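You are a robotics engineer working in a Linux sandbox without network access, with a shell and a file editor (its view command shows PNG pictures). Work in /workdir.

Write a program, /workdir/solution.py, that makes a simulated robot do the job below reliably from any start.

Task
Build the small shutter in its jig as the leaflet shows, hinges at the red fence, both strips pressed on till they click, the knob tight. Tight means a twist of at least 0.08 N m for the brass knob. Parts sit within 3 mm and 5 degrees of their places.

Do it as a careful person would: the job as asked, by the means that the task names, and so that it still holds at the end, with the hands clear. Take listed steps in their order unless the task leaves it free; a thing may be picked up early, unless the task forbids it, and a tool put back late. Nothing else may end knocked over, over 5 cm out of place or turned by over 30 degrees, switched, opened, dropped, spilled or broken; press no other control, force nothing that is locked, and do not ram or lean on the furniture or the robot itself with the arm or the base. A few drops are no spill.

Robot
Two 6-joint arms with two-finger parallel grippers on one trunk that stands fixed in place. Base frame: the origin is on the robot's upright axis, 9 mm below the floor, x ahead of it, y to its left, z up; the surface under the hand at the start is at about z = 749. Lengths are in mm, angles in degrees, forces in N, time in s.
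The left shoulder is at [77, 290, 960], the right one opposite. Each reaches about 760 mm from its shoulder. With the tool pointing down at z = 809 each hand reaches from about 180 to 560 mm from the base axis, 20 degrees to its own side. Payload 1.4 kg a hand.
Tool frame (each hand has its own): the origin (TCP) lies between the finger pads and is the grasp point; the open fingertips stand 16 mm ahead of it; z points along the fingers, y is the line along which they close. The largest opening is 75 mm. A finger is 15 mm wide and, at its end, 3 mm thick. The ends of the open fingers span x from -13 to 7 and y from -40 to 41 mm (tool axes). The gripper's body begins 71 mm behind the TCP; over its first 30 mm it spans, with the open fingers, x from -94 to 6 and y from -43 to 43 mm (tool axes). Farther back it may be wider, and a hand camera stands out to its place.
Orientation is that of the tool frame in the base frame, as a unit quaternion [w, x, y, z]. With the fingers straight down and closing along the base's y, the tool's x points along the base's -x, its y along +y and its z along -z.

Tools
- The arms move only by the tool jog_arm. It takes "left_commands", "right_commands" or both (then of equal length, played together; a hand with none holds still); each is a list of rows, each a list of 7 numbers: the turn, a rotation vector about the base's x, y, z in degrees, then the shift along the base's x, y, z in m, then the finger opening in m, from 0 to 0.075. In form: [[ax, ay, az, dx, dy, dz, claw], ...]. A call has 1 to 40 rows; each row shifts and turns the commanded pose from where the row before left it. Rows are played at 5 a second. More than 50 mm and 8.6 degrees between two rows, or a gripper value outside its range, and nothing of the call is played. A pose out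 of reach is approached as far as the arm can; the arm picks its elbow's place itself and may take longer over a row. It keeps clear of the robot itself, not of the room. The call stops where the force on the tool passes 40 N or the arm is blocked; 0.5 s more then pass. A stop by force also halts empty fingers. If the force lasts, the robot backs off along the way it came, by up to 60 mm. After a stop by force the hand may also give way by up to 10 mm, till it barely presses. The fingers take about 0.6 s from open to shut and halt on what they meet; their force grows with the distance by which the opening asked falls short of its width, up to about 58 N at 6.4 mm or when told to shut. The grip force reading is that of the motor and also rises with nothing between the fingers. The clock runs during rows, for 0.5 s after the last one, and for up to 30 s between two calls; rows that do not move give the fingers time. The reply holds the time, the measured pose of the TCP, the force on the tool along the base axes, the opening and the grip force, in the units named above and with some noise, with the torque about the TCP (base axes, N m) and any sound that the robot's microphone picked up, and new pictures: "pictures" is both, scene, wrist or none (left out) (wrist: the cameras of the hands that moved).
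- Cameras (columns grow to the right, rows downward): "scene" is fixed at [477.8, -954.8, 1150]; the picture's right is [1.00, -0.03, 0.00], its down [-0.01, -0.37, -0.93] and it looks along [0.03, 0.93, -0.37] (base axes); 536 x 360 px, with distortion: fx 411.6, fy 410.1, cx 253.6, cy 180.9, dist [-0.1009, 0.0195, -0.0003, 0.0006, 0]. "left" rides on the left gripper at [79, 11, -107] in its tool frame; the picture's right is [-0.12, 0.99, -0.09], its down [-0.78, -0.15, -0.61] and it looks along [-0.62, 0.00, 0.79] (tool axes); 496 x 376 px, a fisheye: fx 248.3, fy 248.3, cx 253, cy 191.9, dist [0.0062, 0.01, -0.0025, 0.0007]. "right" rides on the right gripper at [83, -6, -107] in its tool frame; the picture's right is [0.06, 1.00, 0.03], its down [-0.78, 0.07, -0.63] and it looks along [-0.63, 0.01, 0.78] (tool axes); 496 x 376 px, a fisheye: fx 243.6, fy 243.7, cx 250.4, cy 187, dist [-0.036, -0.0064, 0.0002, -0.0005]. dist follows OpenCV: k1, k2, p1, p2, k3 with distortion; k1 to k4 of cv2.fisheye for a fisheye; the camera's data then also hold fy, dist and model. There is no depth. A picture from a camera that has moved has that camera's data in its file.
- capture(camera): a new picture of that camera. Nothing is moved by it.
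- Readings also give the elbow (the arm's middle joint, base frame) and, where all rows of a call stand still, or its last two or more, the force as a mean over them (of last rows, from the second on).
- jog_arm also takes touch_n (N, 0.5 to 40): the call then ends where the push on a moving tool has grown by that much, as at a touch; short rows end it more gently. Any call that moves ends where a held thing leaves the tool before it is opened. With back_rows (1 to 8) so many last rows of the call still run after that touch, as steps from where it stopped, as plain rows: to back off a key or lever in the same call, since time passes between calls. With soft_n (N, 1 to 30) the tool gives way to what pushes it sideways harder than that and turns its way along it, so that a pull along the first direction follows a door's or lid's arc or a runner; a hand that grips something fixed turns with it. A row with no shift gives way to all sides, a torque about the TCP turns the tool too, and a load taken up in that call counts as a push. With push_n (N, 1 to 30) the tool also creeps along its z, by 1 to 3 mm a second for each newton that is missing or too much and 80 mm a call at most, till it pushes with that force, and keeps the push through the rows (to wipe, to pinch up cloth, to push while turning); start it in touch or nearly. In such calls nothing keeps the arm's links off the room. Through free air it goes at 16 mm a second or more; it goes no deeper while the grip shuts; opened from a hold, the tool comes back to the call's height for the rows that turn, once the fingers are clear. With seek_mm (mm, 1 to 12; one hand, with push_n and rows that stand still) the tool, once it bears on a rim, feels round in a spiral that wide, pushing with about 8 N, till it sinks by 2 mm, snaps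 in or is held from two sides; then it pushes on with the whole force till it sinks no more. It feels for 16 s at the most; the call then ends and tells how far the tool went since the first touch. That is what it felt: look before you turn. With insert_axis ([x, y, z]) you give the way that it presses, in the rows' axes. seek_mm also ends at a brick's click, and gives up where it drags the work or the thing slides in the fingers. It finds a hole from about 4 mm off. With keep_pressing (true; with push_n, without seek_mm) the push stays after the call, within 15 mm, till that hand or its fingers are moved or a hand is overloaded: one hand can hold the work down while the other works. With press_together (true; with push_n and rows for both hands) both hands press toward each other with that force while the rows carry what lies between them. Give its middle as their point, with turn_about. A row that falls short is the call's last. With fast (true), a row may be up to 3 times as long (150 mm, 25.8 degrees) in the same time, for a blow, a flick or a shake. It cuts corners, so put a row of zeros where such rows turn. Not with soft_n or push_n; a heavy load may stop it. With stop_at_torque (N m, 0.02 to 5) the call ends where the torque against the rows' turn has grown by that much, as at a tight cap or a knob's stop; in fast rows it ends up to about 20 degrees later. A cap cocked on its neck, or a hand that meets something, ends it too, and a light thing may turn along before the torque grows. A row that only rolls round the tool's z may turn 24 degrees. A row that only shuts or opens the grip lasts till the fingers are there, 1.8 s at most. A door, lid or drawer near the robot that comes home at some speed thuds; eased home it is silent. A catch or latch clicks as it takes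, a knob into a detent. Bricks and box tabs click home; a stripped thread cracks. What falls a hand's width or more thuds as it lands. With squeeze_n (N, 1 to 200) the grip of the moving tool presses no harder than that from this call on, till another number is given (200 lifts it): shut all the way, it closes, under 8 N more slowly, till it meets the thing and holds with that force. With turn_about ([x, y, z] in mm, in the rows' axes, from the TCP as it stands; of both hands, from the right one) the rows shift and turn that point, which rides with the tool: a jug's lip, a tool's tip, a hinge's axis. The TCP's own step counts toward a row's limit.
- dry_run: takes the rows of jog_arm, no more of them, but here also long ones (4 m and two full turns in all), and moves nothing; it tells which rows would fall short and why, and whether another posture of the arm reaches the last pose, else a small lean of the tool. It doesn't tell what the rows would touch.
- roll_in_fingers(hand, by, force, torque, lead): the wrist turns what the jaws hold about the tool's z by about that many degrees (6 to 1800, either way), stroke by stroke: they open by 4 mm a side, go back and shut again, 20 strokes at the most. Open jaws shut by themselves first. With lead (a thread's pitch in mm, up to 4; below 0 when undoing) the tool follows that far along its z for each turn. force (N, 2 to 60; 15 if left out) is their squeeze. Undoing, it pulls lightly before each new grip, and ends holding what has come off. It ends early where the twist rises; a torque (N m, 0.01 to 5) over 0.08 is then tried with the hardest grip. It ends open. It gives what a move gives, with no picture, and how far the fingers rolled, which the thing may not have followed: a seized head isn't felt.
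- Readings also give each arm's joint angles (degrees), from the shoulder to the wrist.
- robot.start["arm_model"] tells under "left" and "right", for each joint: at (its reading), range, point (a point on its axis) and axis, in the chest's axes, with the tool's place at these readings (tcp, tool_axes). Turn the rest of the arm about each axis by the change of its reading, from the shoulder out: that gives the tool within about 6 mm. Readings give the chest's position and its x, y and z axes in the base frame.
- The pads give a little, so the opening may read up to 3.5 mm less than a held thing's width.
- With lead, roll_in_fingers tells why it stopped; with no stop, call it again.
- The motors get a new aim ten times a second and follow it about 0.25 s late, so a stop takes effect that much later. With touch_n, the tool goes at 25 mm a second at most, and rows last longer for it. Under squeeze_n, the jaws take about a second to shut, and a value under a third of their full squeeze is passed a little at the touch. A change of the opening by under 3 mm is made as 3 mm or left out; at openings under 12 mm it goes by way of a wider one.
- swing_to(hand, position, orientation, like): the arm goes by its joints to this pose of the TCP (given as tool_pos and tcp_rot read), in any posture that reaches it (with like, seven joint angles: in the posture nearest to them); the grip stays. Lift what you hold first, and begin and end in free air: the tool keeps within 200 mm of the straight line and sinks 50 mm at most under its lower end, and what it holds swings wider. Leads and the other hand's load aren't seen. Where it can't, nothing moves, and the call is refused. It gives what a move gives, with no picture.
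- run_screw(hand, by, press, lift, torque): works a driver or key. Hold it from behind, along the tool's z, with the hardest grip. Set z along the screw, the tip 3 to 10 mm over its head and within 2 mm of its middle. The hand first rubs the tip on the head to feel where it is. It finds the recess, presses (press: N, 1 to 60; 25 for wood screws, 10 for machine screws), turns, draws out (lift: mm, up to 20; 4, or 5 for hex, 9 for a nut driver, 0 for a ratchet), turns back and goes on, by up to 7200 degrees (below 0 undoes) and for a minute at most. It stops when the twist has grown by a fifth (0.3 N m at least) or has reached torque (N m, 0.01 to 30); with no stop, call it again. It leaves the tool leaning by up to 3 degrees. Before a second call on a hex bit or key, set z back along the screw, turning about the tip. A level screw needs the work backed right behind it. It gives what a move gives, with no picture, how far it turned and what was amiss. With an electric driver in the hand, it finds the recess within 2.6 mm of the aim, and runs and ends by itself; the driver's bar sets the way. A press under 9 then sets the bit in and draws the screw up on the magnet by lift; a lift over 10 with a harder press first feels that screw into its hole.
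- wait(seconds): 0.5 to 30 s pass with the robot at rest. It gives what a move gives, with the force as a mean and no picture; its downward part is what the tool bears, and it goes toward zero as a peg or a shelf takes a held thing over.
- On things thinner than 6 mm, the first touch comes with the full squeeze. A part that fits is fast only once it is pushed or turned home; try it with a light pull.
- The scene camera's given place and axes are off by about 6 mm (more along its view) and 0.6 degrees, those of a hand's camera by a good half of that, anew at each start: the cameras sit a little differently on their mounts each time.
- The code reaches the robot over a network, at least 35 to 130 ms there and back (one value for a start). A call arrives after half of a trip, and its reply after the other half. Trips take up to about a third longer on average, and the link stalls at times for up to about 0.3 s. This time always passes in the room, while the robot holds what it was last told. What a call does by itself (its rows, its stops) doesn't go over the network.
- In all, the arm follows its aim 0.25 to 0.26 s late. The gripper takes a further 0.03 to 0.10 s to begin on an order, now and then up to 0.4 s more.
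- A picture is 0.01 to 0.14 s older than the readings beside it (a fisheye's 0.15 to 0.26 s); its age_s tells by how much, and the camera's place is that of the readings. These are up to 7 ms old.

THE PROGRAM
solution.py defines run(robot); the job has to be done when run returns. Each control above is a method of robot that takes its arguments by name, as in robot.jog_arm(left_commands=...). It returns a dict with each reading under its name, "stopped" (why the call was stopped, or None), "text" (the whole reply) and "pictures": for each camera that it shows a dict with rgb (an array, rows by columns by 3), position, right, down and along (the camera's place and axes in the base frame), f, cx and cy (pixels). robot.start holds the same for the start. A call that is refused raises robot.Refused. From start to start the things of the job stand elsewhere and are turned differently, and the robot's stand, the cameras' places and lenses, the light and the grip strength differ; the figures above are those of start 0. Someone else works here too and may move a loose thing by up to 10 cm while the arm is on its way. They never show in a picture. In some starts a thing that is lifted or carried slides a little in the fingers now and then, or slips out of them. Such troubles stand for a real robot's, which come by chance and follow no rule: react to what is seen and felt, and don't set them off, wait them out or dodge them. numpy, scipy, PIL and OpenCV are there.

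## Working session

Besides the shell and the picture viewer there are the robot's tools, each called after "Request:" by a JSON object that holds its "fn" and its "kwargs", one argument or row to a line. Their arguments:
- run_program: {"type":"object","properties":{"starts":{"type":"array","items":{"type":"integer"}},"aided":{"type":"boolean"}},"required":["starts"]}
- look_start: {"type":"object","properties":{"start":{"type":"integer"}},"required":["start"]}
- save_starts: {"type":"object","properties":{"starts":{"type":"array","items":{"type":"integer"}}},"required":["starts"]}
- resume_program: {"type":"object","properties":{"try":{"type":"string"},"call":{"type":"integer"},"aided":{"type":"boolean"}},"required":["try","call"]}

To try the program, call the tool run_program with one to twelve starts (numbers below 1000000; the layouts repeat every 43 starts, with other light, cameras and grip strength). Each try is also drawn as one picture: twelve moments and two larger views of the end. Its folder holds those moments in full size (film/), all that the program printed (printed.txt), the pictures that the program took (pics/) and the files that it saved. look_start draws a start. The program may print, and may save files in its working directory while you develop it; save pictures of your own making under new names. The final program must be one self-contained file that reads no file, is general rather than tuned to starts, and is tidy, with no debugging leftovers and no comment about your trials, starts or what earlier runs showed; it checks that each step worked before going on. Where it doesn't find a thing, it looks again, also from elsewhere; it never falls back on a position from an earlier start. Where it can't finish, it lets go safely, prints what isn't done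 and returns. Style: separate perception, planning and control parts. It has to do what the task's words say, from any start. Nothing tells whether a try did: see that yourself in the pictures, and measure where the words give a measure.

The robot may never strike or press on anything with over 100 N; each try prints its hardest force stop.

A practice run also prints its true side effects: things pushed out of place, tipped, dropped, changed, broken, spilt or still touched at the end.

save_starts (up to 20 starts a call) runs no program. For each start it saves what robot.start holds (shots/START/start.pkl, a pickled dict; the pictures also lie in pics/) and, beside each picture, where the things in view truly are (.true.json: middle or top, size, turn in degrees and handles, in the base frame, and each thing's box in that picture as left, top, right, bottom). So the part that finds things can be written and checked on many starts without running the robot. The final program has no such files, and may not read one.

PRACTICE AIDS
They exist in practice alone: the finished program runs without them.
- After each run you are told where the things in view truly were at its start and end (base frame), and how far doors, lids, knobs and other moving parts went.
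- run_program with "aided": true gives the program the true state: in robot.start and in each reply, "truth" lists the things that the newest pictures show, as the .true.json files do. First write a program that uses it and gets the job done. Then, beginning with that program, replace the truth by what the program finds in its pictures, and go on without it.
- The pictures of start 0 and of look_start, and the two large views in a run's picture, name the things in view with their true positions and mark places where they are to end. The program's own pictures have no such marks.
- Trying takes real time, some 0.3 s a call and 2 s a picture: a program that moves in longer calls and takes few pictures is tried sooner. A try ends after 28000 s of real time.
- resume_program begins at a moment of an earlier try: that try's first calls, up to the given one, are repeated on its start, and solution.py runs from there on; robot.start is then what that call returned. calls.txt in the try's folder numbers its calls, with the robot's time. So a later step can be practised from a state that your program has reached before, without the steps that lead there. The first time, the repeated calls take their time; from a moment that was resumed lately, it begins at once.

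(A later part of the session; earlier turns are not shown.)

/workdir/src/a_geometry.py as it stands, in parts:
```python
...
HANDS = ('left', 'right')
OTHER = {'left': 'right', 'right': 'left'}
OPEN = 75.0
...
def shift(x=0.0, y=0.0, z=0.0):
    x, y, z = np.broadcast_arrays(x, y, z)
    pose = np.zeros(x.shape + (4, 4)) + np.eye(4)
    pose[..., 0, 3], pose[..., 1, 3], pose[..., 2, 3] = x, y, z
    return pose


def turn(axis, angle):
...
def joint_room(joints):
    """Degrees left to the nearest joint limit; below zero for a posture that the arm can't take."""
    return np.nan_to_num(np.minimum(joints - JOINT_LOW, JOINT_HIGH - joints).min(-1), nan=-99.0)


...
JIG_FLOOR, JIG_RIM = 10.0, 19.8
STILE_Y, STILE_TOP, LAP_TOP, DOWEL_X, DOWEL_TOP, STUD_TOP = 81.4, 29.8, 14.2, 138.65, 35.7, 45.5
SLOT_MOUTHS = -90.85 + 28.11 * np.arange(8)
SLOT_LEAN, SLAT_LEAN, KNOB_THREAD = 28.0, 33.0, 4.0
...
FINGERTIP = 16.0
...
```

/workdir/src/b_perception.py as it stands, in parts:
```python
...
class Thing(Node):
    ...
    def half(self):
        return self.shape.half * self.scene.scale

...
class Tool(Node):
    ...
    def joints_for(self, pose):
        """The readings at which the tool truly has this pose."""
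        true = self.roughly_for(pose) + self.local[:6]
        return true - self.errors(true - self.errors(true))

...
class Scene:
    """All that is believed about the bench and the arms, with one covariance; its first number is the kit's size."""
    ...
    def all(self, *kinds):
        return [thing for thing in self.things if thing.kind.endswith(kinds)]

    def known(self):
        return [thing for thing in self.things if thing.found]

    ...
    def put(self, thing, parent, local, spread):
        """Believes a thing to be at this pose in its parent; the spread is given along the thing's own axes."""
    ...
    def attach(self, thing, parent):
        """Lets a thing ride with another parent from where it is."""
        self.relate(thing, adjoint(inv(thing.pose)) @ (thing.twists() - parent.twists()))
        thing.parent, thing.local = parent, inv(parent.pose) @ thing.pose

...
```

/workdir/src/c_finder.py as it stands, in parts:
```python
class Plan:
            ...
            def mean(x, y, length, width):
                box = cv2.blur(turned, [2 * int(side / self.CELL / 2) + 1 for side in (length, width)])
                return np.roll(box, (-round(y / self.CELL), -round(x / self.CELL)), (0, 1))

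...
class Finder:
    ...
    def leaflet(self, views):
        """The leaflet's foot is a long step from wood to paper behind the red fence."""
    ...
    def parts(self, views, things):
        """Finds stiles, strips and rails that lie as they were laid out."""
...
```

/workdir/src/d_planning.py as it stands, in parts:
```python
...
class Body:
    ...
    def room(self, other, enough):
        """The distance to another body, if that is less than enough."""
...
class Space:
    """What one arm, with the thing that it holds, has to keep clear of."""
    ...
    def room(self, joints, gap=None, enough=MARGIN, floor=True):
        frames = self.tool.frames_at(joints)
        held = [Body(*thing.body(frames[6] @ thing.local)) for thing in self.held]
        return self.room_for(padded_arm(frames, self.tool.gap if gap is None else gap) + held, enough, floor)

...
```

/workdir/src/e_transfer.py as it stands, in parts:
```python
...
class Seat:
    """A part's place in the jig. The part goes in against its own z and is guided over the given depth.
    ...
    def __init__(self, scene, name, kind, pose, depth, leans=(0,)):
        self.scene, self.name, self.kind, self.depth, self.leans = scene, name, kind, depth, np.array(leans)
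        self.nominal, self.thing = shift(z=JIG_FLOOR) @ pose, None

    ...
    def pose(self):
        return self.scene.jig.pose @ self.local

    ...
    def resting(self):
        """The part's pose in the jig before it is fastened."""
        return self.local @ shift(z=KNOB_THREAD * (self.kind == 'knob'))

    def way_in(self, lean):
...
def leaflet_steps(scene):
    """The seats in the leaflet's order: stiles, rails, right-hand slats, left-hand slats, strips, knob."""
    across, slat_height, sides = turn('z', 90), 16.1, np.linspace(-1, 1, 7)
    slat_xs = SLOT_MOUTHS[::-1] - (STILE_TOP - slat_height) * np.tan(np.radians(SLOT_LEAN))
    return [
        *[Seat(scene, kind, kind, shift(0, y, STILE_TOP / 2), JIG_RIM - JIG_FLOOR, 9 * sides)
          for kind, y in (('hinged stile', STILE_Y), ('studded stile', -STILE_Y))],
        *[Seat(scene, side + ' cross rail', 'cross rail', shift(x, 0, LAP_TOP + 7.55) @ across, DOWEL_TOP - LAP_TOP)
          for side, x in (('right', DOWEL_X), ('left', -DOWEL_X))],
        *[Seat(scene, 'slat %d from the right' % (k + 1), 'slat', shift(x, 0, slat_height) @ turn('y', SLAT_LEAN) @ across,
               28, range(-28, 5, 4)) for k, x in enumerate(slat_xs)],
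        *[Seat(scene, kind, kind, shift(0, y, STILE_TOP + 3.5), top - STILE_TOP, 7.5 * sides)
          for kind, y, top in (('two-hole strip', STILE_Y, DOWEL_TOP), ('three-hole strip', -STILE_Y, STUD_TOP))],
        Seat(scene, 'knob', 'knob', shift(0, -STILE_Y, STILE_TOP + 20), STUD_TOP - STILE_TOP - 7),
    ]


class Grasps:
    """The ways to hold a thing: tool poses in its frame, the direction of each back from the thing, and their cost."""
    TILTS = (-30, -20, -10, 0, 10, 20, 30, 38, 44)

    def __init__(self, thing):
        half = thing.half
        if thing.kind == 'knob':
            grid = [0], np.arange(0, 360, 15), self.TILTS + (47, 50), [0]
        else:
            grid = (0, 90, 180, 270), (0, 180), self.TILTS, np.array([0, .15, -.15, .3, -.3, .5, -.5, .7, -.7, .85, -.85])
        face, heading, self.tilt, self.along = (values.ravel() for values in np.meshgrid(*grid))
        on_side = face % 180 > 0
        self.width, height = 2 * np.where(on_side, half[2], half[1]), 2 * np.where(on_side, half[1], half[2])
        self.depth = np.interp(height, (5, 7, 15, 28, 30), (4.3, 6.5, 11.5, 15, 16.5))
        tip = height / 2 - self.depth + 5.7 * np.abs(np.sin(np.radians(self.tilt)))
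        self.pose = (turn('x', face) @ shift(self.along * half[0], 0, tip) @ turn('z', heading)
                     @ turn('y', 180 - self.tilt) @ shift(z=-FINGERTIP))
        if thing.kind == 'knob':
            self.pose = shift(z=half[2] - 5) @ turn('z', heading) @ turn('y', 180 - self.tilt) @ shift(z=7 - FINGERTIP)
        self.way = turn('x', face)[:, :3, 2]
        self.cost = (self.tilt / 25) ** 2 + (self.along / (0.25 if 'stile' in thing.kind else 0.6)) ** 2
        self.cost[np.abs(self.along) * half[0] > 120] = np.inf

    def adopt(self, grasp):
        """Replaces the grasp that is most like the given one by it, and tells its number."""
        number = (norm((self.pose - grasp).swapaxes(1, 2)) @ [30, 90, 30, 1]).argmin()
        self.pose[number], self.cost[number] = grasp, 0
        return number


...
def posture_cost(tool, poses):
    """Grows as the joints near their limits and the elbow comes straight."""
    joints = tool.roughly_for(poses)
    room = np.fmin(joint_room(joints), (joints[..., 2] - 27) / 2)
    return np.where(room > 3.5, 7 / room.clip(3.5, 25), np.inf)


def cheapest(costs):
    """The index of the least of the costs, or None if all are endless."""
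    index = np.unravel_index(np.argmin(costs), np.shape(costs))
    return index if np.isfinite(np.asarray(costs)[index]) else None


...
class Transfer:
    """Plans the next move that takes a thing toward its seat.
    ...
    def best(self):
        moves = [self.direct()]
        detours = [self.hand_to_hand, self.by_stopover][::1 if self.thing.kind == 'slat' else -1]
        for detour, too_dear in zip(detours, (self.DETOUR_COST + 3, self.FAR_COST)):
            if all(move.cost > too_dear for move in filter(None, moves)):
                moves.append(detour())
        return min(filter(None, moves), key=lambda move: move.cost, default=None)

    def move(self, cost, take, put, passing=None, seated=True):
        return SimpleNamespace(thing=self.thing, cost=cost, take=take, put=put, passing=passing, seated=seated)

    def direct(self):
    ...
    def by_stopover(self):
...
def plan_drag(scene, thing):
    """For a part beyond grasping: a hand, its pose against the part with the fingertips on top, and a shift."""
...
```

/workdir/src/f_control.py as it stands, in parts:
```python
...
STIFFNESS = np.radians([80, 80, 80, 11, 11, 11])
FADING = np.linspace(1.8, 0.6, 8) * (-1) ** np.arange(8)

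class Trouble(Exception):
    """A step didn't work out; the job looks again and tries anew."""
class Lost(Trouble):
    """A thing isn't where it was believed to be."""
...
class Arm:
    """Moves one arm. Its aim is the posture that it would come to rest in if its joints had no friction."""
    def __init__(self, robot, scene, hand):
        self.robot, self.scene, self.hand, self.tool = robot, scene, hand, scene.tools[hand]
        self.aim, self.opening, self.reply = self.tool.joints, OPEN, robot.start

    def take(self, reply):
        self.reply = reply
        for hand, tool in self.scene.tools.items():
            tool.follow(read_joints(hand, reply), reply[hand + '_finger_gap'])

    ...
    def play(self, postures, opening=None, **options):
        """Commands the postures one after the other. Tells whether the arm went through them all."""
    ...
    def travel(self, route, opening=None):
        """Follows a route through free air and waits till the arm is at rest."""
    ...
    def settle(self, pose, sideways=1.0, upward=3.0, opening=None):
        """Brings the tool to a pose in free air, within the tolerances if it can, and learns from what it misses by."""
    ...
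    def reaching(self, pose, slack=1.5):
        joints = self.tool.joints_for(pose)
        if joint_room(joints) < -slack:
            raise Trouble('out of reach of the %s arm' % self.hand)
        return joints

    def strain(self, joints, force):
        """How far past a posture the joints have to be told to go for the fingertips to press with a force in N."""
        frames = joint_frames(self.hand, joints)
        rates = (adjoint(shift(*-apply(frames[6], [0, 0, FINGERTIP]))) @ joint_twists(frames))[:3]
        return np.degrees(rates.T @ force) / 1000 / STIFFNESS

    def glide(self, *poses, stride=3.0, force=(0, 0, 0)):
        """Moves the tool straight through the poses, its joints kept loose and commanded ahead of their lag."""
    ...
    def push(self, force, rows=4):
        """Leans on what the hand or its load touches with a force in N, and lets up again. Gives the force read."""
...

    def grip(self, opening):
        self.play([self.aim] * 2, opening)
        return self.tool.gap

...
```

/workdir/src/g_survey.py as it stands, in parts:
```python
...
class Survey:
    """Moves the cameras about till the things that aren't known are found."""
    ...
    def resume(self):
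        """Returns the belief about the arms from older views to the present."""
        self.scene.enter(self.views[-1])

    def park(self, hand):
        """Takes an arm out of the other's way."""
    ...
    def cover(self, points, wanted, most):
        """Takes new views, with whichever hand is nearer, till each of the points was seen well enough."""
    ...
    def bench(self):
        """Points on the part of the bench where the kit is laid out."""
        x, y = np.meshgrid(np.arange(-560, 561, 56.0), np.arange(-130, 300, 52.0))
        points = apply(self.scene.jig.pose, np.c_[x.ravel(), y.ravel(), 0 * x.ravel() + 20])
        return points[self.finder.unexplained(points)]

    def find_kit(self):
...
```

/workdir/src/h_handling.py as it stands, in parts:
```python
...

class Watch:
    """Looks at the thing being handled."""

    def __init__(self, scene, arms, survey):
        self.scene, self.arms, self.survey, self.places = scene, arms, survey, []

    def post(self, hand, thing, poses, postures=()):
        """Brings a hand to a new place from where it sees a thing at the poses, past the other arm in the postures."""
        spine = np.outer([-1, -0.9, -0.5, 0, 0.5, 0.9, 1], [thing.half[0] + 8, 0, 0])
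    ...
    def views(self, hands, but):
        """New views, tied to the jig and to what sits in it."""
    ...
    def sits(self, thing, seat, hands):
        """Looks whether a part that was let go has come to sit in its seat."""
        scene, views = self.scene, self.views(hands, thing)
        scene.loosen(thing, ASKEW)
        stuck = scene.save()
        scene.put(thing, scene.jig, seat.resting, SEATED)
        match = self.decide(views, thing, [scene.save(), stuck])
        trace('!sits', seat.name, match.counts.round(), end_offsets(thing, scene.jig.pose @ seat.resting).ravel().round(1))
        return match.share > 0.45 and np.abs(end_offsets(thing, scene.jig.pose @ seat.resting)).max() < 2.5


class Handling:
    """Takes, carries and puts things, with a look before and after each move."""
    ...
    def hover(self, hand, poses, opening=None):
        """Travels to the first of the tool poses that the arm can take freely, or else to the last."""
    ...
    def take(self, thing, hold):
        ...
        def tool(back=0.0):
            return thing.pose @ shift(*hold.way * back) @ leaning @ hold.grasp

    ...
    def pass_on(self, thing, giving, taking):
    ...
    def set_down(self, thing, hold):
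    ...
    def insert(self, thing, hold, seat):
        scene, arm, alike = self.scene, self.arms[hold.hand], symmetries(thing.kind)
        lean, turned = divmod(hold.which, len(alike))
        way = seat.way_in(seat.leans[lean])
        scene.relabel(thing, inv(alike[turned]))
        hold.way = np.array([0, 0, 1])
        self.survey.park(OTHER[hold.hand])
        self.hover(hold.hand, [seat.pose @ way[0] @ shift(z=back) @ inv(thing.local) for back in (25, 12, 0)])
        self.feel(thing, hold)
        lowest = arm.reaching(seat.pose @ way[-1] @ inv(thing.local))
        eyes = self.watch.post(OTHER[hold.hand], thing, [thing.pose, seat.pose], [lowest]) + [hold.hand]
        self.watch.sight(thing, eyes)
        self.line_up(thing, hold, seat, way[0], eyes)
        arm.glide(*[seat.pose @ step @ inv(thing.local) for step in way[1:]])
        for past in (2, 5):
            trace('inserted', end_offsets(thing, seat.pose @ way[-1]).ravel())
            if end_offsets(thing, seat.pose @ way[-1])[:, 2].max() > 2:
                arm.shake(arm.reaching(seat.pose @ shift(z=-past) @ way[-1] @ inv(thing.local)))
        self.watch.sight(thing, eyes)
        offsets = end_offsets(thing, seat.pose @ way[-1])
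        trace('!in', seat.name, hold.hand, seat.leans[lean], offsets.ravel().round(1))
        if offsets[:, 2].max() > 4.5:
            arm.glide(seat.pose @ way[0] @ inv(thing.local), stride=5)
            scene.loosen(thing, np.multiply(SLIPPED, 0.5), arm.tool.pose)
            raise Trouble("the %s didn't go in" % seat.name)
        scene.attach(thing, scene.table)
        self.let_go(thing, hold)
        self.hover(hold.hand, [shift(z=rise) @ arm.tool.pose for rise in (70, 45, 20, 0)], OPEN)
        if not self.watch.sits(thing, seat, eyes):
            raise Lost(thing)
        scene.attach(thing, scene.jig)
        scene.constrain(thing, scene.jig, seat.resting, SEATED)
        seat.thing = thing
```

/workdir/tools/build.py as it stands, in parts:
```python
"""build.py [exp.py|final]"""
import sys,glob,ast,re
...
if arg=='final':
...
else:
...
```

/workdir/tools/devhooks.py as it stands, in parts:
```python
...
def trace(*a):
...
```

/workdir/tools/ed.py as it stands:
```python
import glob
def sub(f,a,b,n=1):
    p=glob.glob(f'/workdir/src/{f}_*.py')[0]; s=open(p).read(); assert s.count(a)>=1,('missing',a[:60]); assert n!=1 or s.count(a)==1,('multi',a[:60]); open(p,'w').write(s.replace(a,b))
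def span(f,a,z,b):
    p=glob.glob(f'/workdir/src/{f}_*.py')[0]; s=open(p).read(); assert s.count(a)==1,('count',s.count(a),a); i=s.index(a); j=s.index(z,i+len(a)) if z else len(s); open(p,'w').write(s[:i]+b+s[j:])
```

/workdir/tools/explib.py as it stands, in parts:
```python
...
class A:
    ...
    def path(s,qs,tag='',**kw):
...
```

Request:
{"fn": "resume_program", "kwargs": {
  "try": "024_start16",
  "call": 624,
  "aided": true
}}

```text
start 16: the program ran to its end; ended at 1528 s after 89 calls; force stops 0; side effects: the hand isn't clear of shutter knob; picture: runs/025_start16/film.png
truly, at the start (base frame, mm): hinged stile middle [435.0, -230.0, 755.0], turned -164.0 degrees; studded stile middle [393.0, -153.0, 760.0], turned -160.0 degrees; cross rail middle [395.0, 381.0, 745.0], turned 19.0 degrees; cross rail middle [556.0, 395.0, 745.0], turned -54.0 degrees; louver slat middle [238.0, 495.0, 757.0], turned -81.0 degrees; louver slat middle [243.0, 466.0, 757.0], turned -81.0 degrees; louver slat middle [247.0, 438.0, 757.0], turned -81.0 degrees; louver slat middle [252.0, 409.0, 757.0], turned -81.0 degrees; louver slat middle [256.0, 381.0, 757.0], turned -81.0 degrees; louver slat middle [261.0, 352.0, 757.0], turned -81.0 degrees; louver slat middle [266.0, 323.0, 757.0], turned -81.0 degrees; louver slat middle [270.0, 295.0, 757.0], turned -81.0 degrees; two-hole strip middle [542.0, -365.0, 755.0], turned -160.0 degrees; three-hole strip middle [514.0, -296.0, 755.0], turned -154.0 degrees; brass knob middle [472.0, 175.0, 750.0], turned 121.0 degrees; slat rack middle [254.0, 395.0, 746.0], turned -81.0 degrees
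truly, at the end (base frame, mm): hinged stile middle [444.0, 78.0, 764.0], turned -77.0 degrees; studded stile middle [288.0, 42.0, 769.0], turned -77.0 degrees; cross rail middle [334.0, 190.0, 768.0], turned 103.0 degrees; cross rail middle [395.0, -70.0, 768.0], turned -77.0 degrees; louver slat middle [342.0, 152.0, 762.0], turned -77.0 degrees; louver slat middle [348.0, 126.0, 762.0], turned -77.0 degrees; louver slat middle [355.0, 100.0, 762.0], turned -77.0 degrees; louver slat middle [360.0, 73.0, 762.0], turned -77.0 degrees; louver slat middle [367.0, 47.0, 762.0], turned -77.0 degrees; louver slat middle [374.0, 21.0, 762.0], turned -77.0 degrees; louver slat middle [380.0, -6.0, 762.0], turned -77.0 degrees; louver slat middle [386.0, -32.0, 762.0], turned -77.0 degrees; two-hole strip middle [441.0, 78.0, 780.0], turned -77.0 degrees; three-hole strip middle [288.0, 42.0, 779.0], turned -77.0 degrees; brass knob middle [288.0, 42.0, 795.0], turned -112.0 degrees; slat rack middle [254.0, 397.0, 746.0], turned -81.0 degrees
17|1443 !turn 12 0.10/1.0/-112 0.14/0.9/-112 0.19/1.3/-112 0.23/1.4/-112 0.19/1.6/-112 0.23/1.1/-112 0.17/1.1/-112 0.19/0.9/-112 0.20/1.2/-112 0.21/1.5/-112 0.25/1.3/-112 25.20 14.00 (795.0, -112.0)
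31|1460 !turn 16 0.16/1.3/-112 0.18/1.2/-112 0.19/1.4/-112 0.23/1.6/-112 0.28/1.3/-112 0.23/1.2/-112 0.12/1.0/-112 0.16/1.3/-112 0.16/1.4/-112 0.27/1.6/-112 0.21/1.4/-112 25.20 14.80 (795.0, -112.0)
45|1476 !turn 22 0.29/1.5/-112 0.22/1.3/-112 0.22/2.1/-112 0.42/2.2/-112 0.34/2.1/-112 0.23/2.1/-112 0.28/1.7/-112 0.24/1.5/-112 0.32/1.7/-112 0.32/2.5/-112 0.32/2.2/-112 25.20 23.30 (795.0, -112.0)
59|1492 !turn 30 0.25/1.8/-112 0.23/1.8/-112 0.26/2.0/-112 0.41/2.5/-112 0.34/2.4/-112 0.28/2.1/-112 0.23/2.2/-112 0.20/1.7/-112 0.29/2.3/-112 0.35/2.5/-112 0.38/2.6/-112 24.80 26.60 (795.0, -112.0)
74|1511 !turn 40 0.26/1.6/-112 0.20/1.5/-112 0.34/2.2/-112 0.44/2.7/-112 0.41/2.5/-112 0.33/2.5/-112 0.19/1.9/-112 0.22/1.6/-112 0.36/2.4/-112 0.46/2.7/-112 0.37/2.4/-112 24.80 33.90 (795.0, -112.0)
88|1527 !turn 58 0.42/2.6/-112 0.32/2.3/-112 0.47/2.6/-112 0.56/3.5/-112 0.65/3.6/-112 0.49/3.1/-112 0.35/2.6/-112 0.22/1.8/-112 0.43/2.8/-112 0.58/3.7/-112 0.57/4.1/-112 24.50 55.10 (795.0, -112.0)
calls 89 pics 0 cpu 0
```

```bash
cd /workdir
python3 - <<'E'
import sys; sys.path.insert(0,'tools')
from ed import *
sub('e',"self.nominal, self.thing = shift(z=JIG_FLOOR) @ pose, None","self.nominal, self.thing, self.fast, self.misses = shift(z=JIG_FLOOR) @ pose, None, False, 0")
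sub('e','''        """The part's pose in the jig before it is fastened."""
        return self.local @ shift(z=KNOB_THREAD * (self.kind == 'knob'))
''','''        """The part's pose in the jig; the knob stands higher till it is screwed down."""
        return self.local @ shift(z=KNOB_THREAD * (self.kind == 'knob' and not self.fast))

    @property
    def done(self):
        return bool(self.thing) and (self.fast or not self.kind.endswith(('strip', 'knob')))
''')
span('e','''    """The seats in the leaflet's order''','class Grasps','''    """The seats of each step of the leaflet: stiles, rails, right-hand slats, left-hand slats, strips, knob."""
    across, slat_height, sides = turn('z', 90), 16.1, np.linspace(-1, 1, 7)
    slat_xs = SLOT_MOUTHS[::-1] - (STILE_TOP - slat_height) * np.tan(np.radians(SLOT_LEAN))
    return [
        [Seat(scene, kind, kind, shift(0, y, STILE_TOP / 2), JIG_RIM - JIG_FLOOR, 9 * sides)
         for kind, y in (('hinged stile', STILE_Y), ('studded stile', -STILE_Y))],
        [Seat(scene, side + ' cross rail', 'cross rail', shift(x, 0, LAP_TOP + 7.55) @ across, DOWEL_TOP - LAP_TOP)
         for side, x in (('right', DOWEL_X), ('left', -DOWEL_X))],
        *[[Seat(scene, 'slat %d from the right' % (k + 1), 'slat', shift(x, 0, slat_height) @ turn('y', SLAT_LEAN) @ across,
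                28, range(-28, 5, 4))] for k, x in enumerate(slat_xs)],
        [Seat(scene, kind, kind, shift(0, y, STILE_TOP + 3.5), top - STILE_TOP, 7.5 * sides)
         for kind, y, top in (('two-hole strip', STILE_Y, DOWEL_TOP), ('three-hole strip', -STILE_Y, STUD_TOP))],
        [Seat(scene, 'knob', 'knob', shift(0, -STILE_Y, STILE_TOP + 20), STUD_TOP - STILE_TOP - 7)],
    ]


''')
open('src/e_transfer.py','a').write('''

def plan_press(scene, seat, opening):
    """A hand and its pose against a strip's seat that puts the fingertips on the middle, astride the stud."""
    heading, tilt = (values.ravel() for values in np.meshgrid(np.arange(0, 360, 10), np.arange(-20, 45, 5)))
    touches = shift(z=seat.thing.half[2]) @ turn('z', heading) @ turn('y', 180 - tilt) @ shift(z=-FINGERTIP)
    spaces = [Space(scene, hand, alone=True) for hand in HANDS]
    costs = np.array([sum(posture_cost(space.tool, seat.pose @ shift(z=rise) @ touches) for rise in (-20, 30))
                      + (tilt / 25) ** 2 for space in spaces])
    while cheapest(costs):
        side, number = cheapest(costs)
        space = spaces[side]
        if space.room(space.tool.joints_for(seat.pose @ shift(z=20) @ touches[number]), opening) > 8:
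            return space.hand, touches[number]
        costs[side, number] = np.inf
    return None


def plan_stroke(scene, seat, opening):
    """The hand that can turn the knob farthest clockwise in one go, and its poses against the seat on the way."""
    grasps = Grasps(seat.thing)
    around = shift(z=KNOB_THREAD / 2) @ turn('z', np.arange(0, -720, -7.5)) @ grasps.pose[grasps.tilt == 0][0]
    strokes = []
    for hand in HANDS:
        space, stroke = Space(scene, hand, [seat.thing], alone=True), []
        for grasp, cost in zip(around, posture_cost(space.tool, seat.pose @ around)):
            free = cost < np.inf and space.room(space.tool.joints_for(seat.pose @ grasp), opening, 8) >= 8
            stroke = stroke + [grasp] if free else []
            strokes.append((hand, stroke))
    return max(strokes, key=lambda option: len(option[1]))
''')
sub('f',"self.aim, self.opening, self.reply = self.tool.joints, OPEN, robot.start","self.aim, self.opening, self.reply, self.heard = self.tool.joints, OPEN, robot.start, ''")
sub('f',"""        self.reply = reply
""","""        self.reply = reply
        self.heard += str(reply.get('heard', ''))
""")
sub('f','''    def grip(self, opening):
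        self.play([self.aim] * 2, opening)
''','''    def twist(self, poses):
        """Turns what the hand holds through the poses, bearing down lightly. Gives the torque read against the turn."""
        if not self.play([joints + self.strain(joints, [0, 0, -2]) for joints in map(self.reaching, poses)]):
            raise Trouble('the %s arm met something' % self.hand)
        return self.reply[self.hand + '_wrist_torque'][2]

    def grip(self, opening, squeeze=FULL_SQUEEZE):
        self.play([self.aim] * (2 if squeeze == FULL_SQUEEZE else 5), opening, squeeze_n=squeeze)
''')
sub('f',"FADING = np","FULL_SQUEEZE = 200\nFADING = np")
sub('h',"        hold.way = np.array([0, 0, 1])\n","        hold.way, arm.heard = np.array([0, 0, 1]), ''\n")
sub('h',"        seat.thing = thing\n","        seat.thing, seat.fast = thing, 'strip' in seat.kind and clicked(arm)\n")
sub('h',"class Watch:","def clicked(arm):\n    return 'snap' in arm.heard or 'click' in arm.heard\n\n\nclass Watch:")
open('src/h_handling.py','a').write('''
    def press(self, seat, opening=15):
        """Presses on the middle of a strip, harder and harder, till it clicks."""
        plan = plan_press(self.scene, seat, opening)
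        if not plan:
            raise Trouble("the %s can't be reached to press it" % seat.name)
        arm, touch = self.arms[plan[0]], plan[1]
        self.survey.park(OTHER[arm.hand])
        self.hover(arm.hand, [seat.pose @ shift(z=rise) @ touch for rise in (60, 40, 30)], OPEN)
        self.watch.views([arm.hand], None)
        arm.settle(seat.pose @ shift(z=18) @ touch, 2, opening=opening)
        arm.glide(seat.pose @ touch)
        arm.heard = ''
        for force in (14, 22, 30, 38):
            arm.push(np.array([0, 0, -force]))
            seat.fast = clicked(arm)
            if seat.fast:
                break
        trace('!pressed', seat.name, force, seat.fast)
        arm.glide(shift(z=30) @ arm.tool.pose, stride=8)
        if not seat.fast:
            raise Trouble("the %s didn't click" % seat.name)

    def tighten(self, seat, opening=46, squeeze=20, twist=0.13):
        """Screws the knob down stroke by stroke, till it bears the twist beyond the friction of the bare wrist."""
        hand, stroke = plan_stroke(self.scene, seat, opening)
        if len(stroke) < 6:
            raise Trouble("the knob can't be reached to turn it")
        arm, legs = self.arms[hand], np.array_split(np.array(stroke[1:]), 5)
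        self.survey.park(OTHER[hand])
        self.hover(hand, [seat.pose @ shift(z=rise) @ stroke[0] for rise in (60, 40, 25)], OPEN)
        self.watch.views([hand], seat.thing)
        arm.settle(seat.pose @ shift(z=20) @ stroke[0], 3, opening=opening)
        arm.settle(seat.pose @ stroke[0], 2, 2)
        friction, felt = np.mean([arm.twist(seat.pose @ leg) for leg in legs]), []
        for _ in range(400 // len(stroke)):
            arm.travel([arm.reaching(seat.pose @ grasp) for grasp in stroke[::-1]])
            arm.settle(seat.pose @ stroke[0], 2, 2)
            if abs(arm.grip(0, squeeze) - 2 * seat.thing.half[0]) > 10:
                raise Lost(seat.thing)
            for leg in legs:
                felt.append(arm.twist(seat.pose @ leg) - friction)
                seat.fast = len(felt) > 3 and np.mean(felt[-4:]) > twist and min(felt[-4:]) > twist / 2
                if seat.fast:
                    break
            arm.grip(opening)
            if seat.fast:
                break
        trace('!tightened', hand, len(stroke), friction, len(felt), np.round(felt[-8:], 2), np.std(felt[:-5]))
        arm.glide(shift(z=25) @ arm.tool.pose, stride=8)
        self.hover(hand, [shift(z=rise) @ arm.tool.pose for rise in (40, 20, 0)], OPEN)
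        if not (self.watch.sits(seat.thing, seat, [hand]) and seat.fast):
            seat.fast = False
            raise Trouble("the knob didn't come tight")

    def back_off(self):
        """Lifts each hand that is close to something."""
        for hand, arm in self.arms.items():
            if Space(self.scene, hand).room(arm.tool.joints, enough=12) < 12:
                joints = [arm.tool.joints_for(shift(z=rise) @ arm.tool.pose) for rise in (10, 20, 30, 40)]
                arm.play([one for one in joints if joint_room(one) > 0] or [arm.tool.joints - [0, 4, 0, 0, 0, 0]])
''')
open('src/i_job.py','w').write('''

class Job:
    """Works through the leaflet. After any trouble it goes on from what is then known about the bench."""
    MOVES_PER_PART = 16

    def __init__(self, robot):
        self.robot, self.scene = robot, Scene(robot.start)
        self.arms = {hand: Arm(robot, self.scene, hand) for hand in HANDS}
        self.survey = Survey(self.scene, self.arms, robot.start)
        self.handling = Handling(self.scene, self.arms, self.survey)
        self.steps = leaflet_steps(self.scene)
        self.seats = [seat for step in self.steps for seat in step]

    def build(self):
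        self.survey.find_kit()
        for step in self.steps:
            for _ in range(self.MOVES_PER_PART * len(step)):
                if all(seat.done for seat in step):
                    break
                self.attempt(self.advance, step)
            else:
                raise Trouble('too many tries at one step')

    def attempt(self, action, *arguments):
        try:
            action(*arguments)
        except (Trouble, self.robot.Refused) as trouble:
            trace('!trouble', trouble)
            for thing in self.scene.known():
                if thing is getattr(trouble, 'thing', None) or thing.held and thing.parent.gap < 1.5:
                    self.forget(thing)
            for arm in self.arms.values():
                if arm.opening == 0 and all(thing.parent is not arm.tool for thing in self.scene.things):
                    arm.grip(arm.tool.gap + 14)
            self.handling.back_off()

    def forget(self, thing):
        self.scene.attach(thing, self.scene.table)
        thing.found = False
        for seat in self.seats:
            if seat.thing is thing:
                seat.thing, seat.fast = None, False

    def advance(self, step):
        """Does the next thing that a step needs."""
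        for seat in step:
            if seat.thing and not seat.done:
                return self.handling.tighten(seat) if seat.kind == 'knob' else self.handling.press(seat)
        seated = [seat.thing for seat in self.seats]
        pairs = [(thing, seat) for seat in step if not seat.thing
                 for thing in self.scene.all(seat.kind) if thing not in seated]
        knob = self.scene.all('knob')[0], self.seats[-1]
        missing = [thing for thing, _ in pairs + [knob] if not thing.found]
        if missing:
            return self.survey.search(missing[0])
        held = [pair for pair in pairs + [knob] if pair[0].held]
        if knob not in pairs and held in ([], [knob]):
            transfer = Transfer(self.scene, *knob)
            move = (held or not transfer.direct()) and transfer.by_stopover()
            if move:
                return self.make(move)
        moves = [Transfer(self.scene, *pair).best() for pair in held or pairs]
        trace('moves', [round(m.cost, 1) if m else None for m in moves])
        if any(moves):
            return self.make(min(filter(None, moves), key=lambda move: move.cost))
        if held:
            raise Trouble('nowhere to put the %s' % held[0][0].kind)
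        drags = [plan_drag(self.scene, thing) for thing in {thing for thing, _ in pairs}]
        if not any(drags):
            raise Trouble('the %s is out of reach' % pairs[0][0].kind)
        drag = min(filter(None, drags), key=lambda plan: plan.cost)
        return self.handling.drag(drag.thing, drag)

    def make(self, move):
        trace('move', move.thing.kind, move.cost, move.thing.held, move.take.hand, move.put.hand, bool(move.passing), move.seated)
        if not move.thing.held:
            self.handling.watch.places = []
            self.handling.take(move.thing, move.take)
        elif move.passing:
            self.handling.pass_on(move.thing, *move.passing)
        elif move.seated:
            self.handling.insert(move.thing, move.put, move.seat)
        else:
            self.handling.set_down(move.thing, move.put)

    def finish(self):
        for hand in HANDS:
            self.attempt(self.survey.park, hand)
        undone = [seat.name for seat in self.seats if not seat.done]
        print('Not done: %s.' % ', '.join(undone) if undone else 'The shutter is built.')


def run(robot):
    job = Job(robot)
    try:
        job.build()
    except (Trouble, robot.Refused) as trouble:
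        print('Giving up: %s.' % trouble)
    job.finish()
''')
sub('e',"return SimpleNamespace(thing=self.thing, cost=cost, take=take,","return SimpleNamespace(thing=self.thing, seat=self.seat, cost=cost, take=take,")
open('src/g_survey.py','a').write('''
    def search(self, thing):
        """Looks for a thing around the place where it was last believed to be."""
        scene = self.scene
        x, y = np.meshgrid(*[np.linspace(-1, 1, 7) * (100 + thing.half[0] / 2)] * 2)
        points = np.c_[x.ravel() + thing.pose[0, 3], y.ravel() + thing.pose[1, 3], 0 * x.ravel() + scene.table.pose[2, 3] + 20]
        self.views = []
        self.cover(points, 2, 4)
        if not self.views:
            raise Trouble('no place to look from')
        if thing.kind == 'knob':
            self.finder.knob(self.views)
        else:
            self.finder.parts(self.views, [thing])
        self.resume()
        trace('!search', thing.kind, thing.found, thing.pose[:3, 3])
        if not thing.found:
            raise RuntimeError('lost')
''')
sub('h',"trace('!in'","trace('in'"); sub('h',"trace('!sits'","trace('sits'")
E
python3 tools/build.py
```

```text
2361 lines
```

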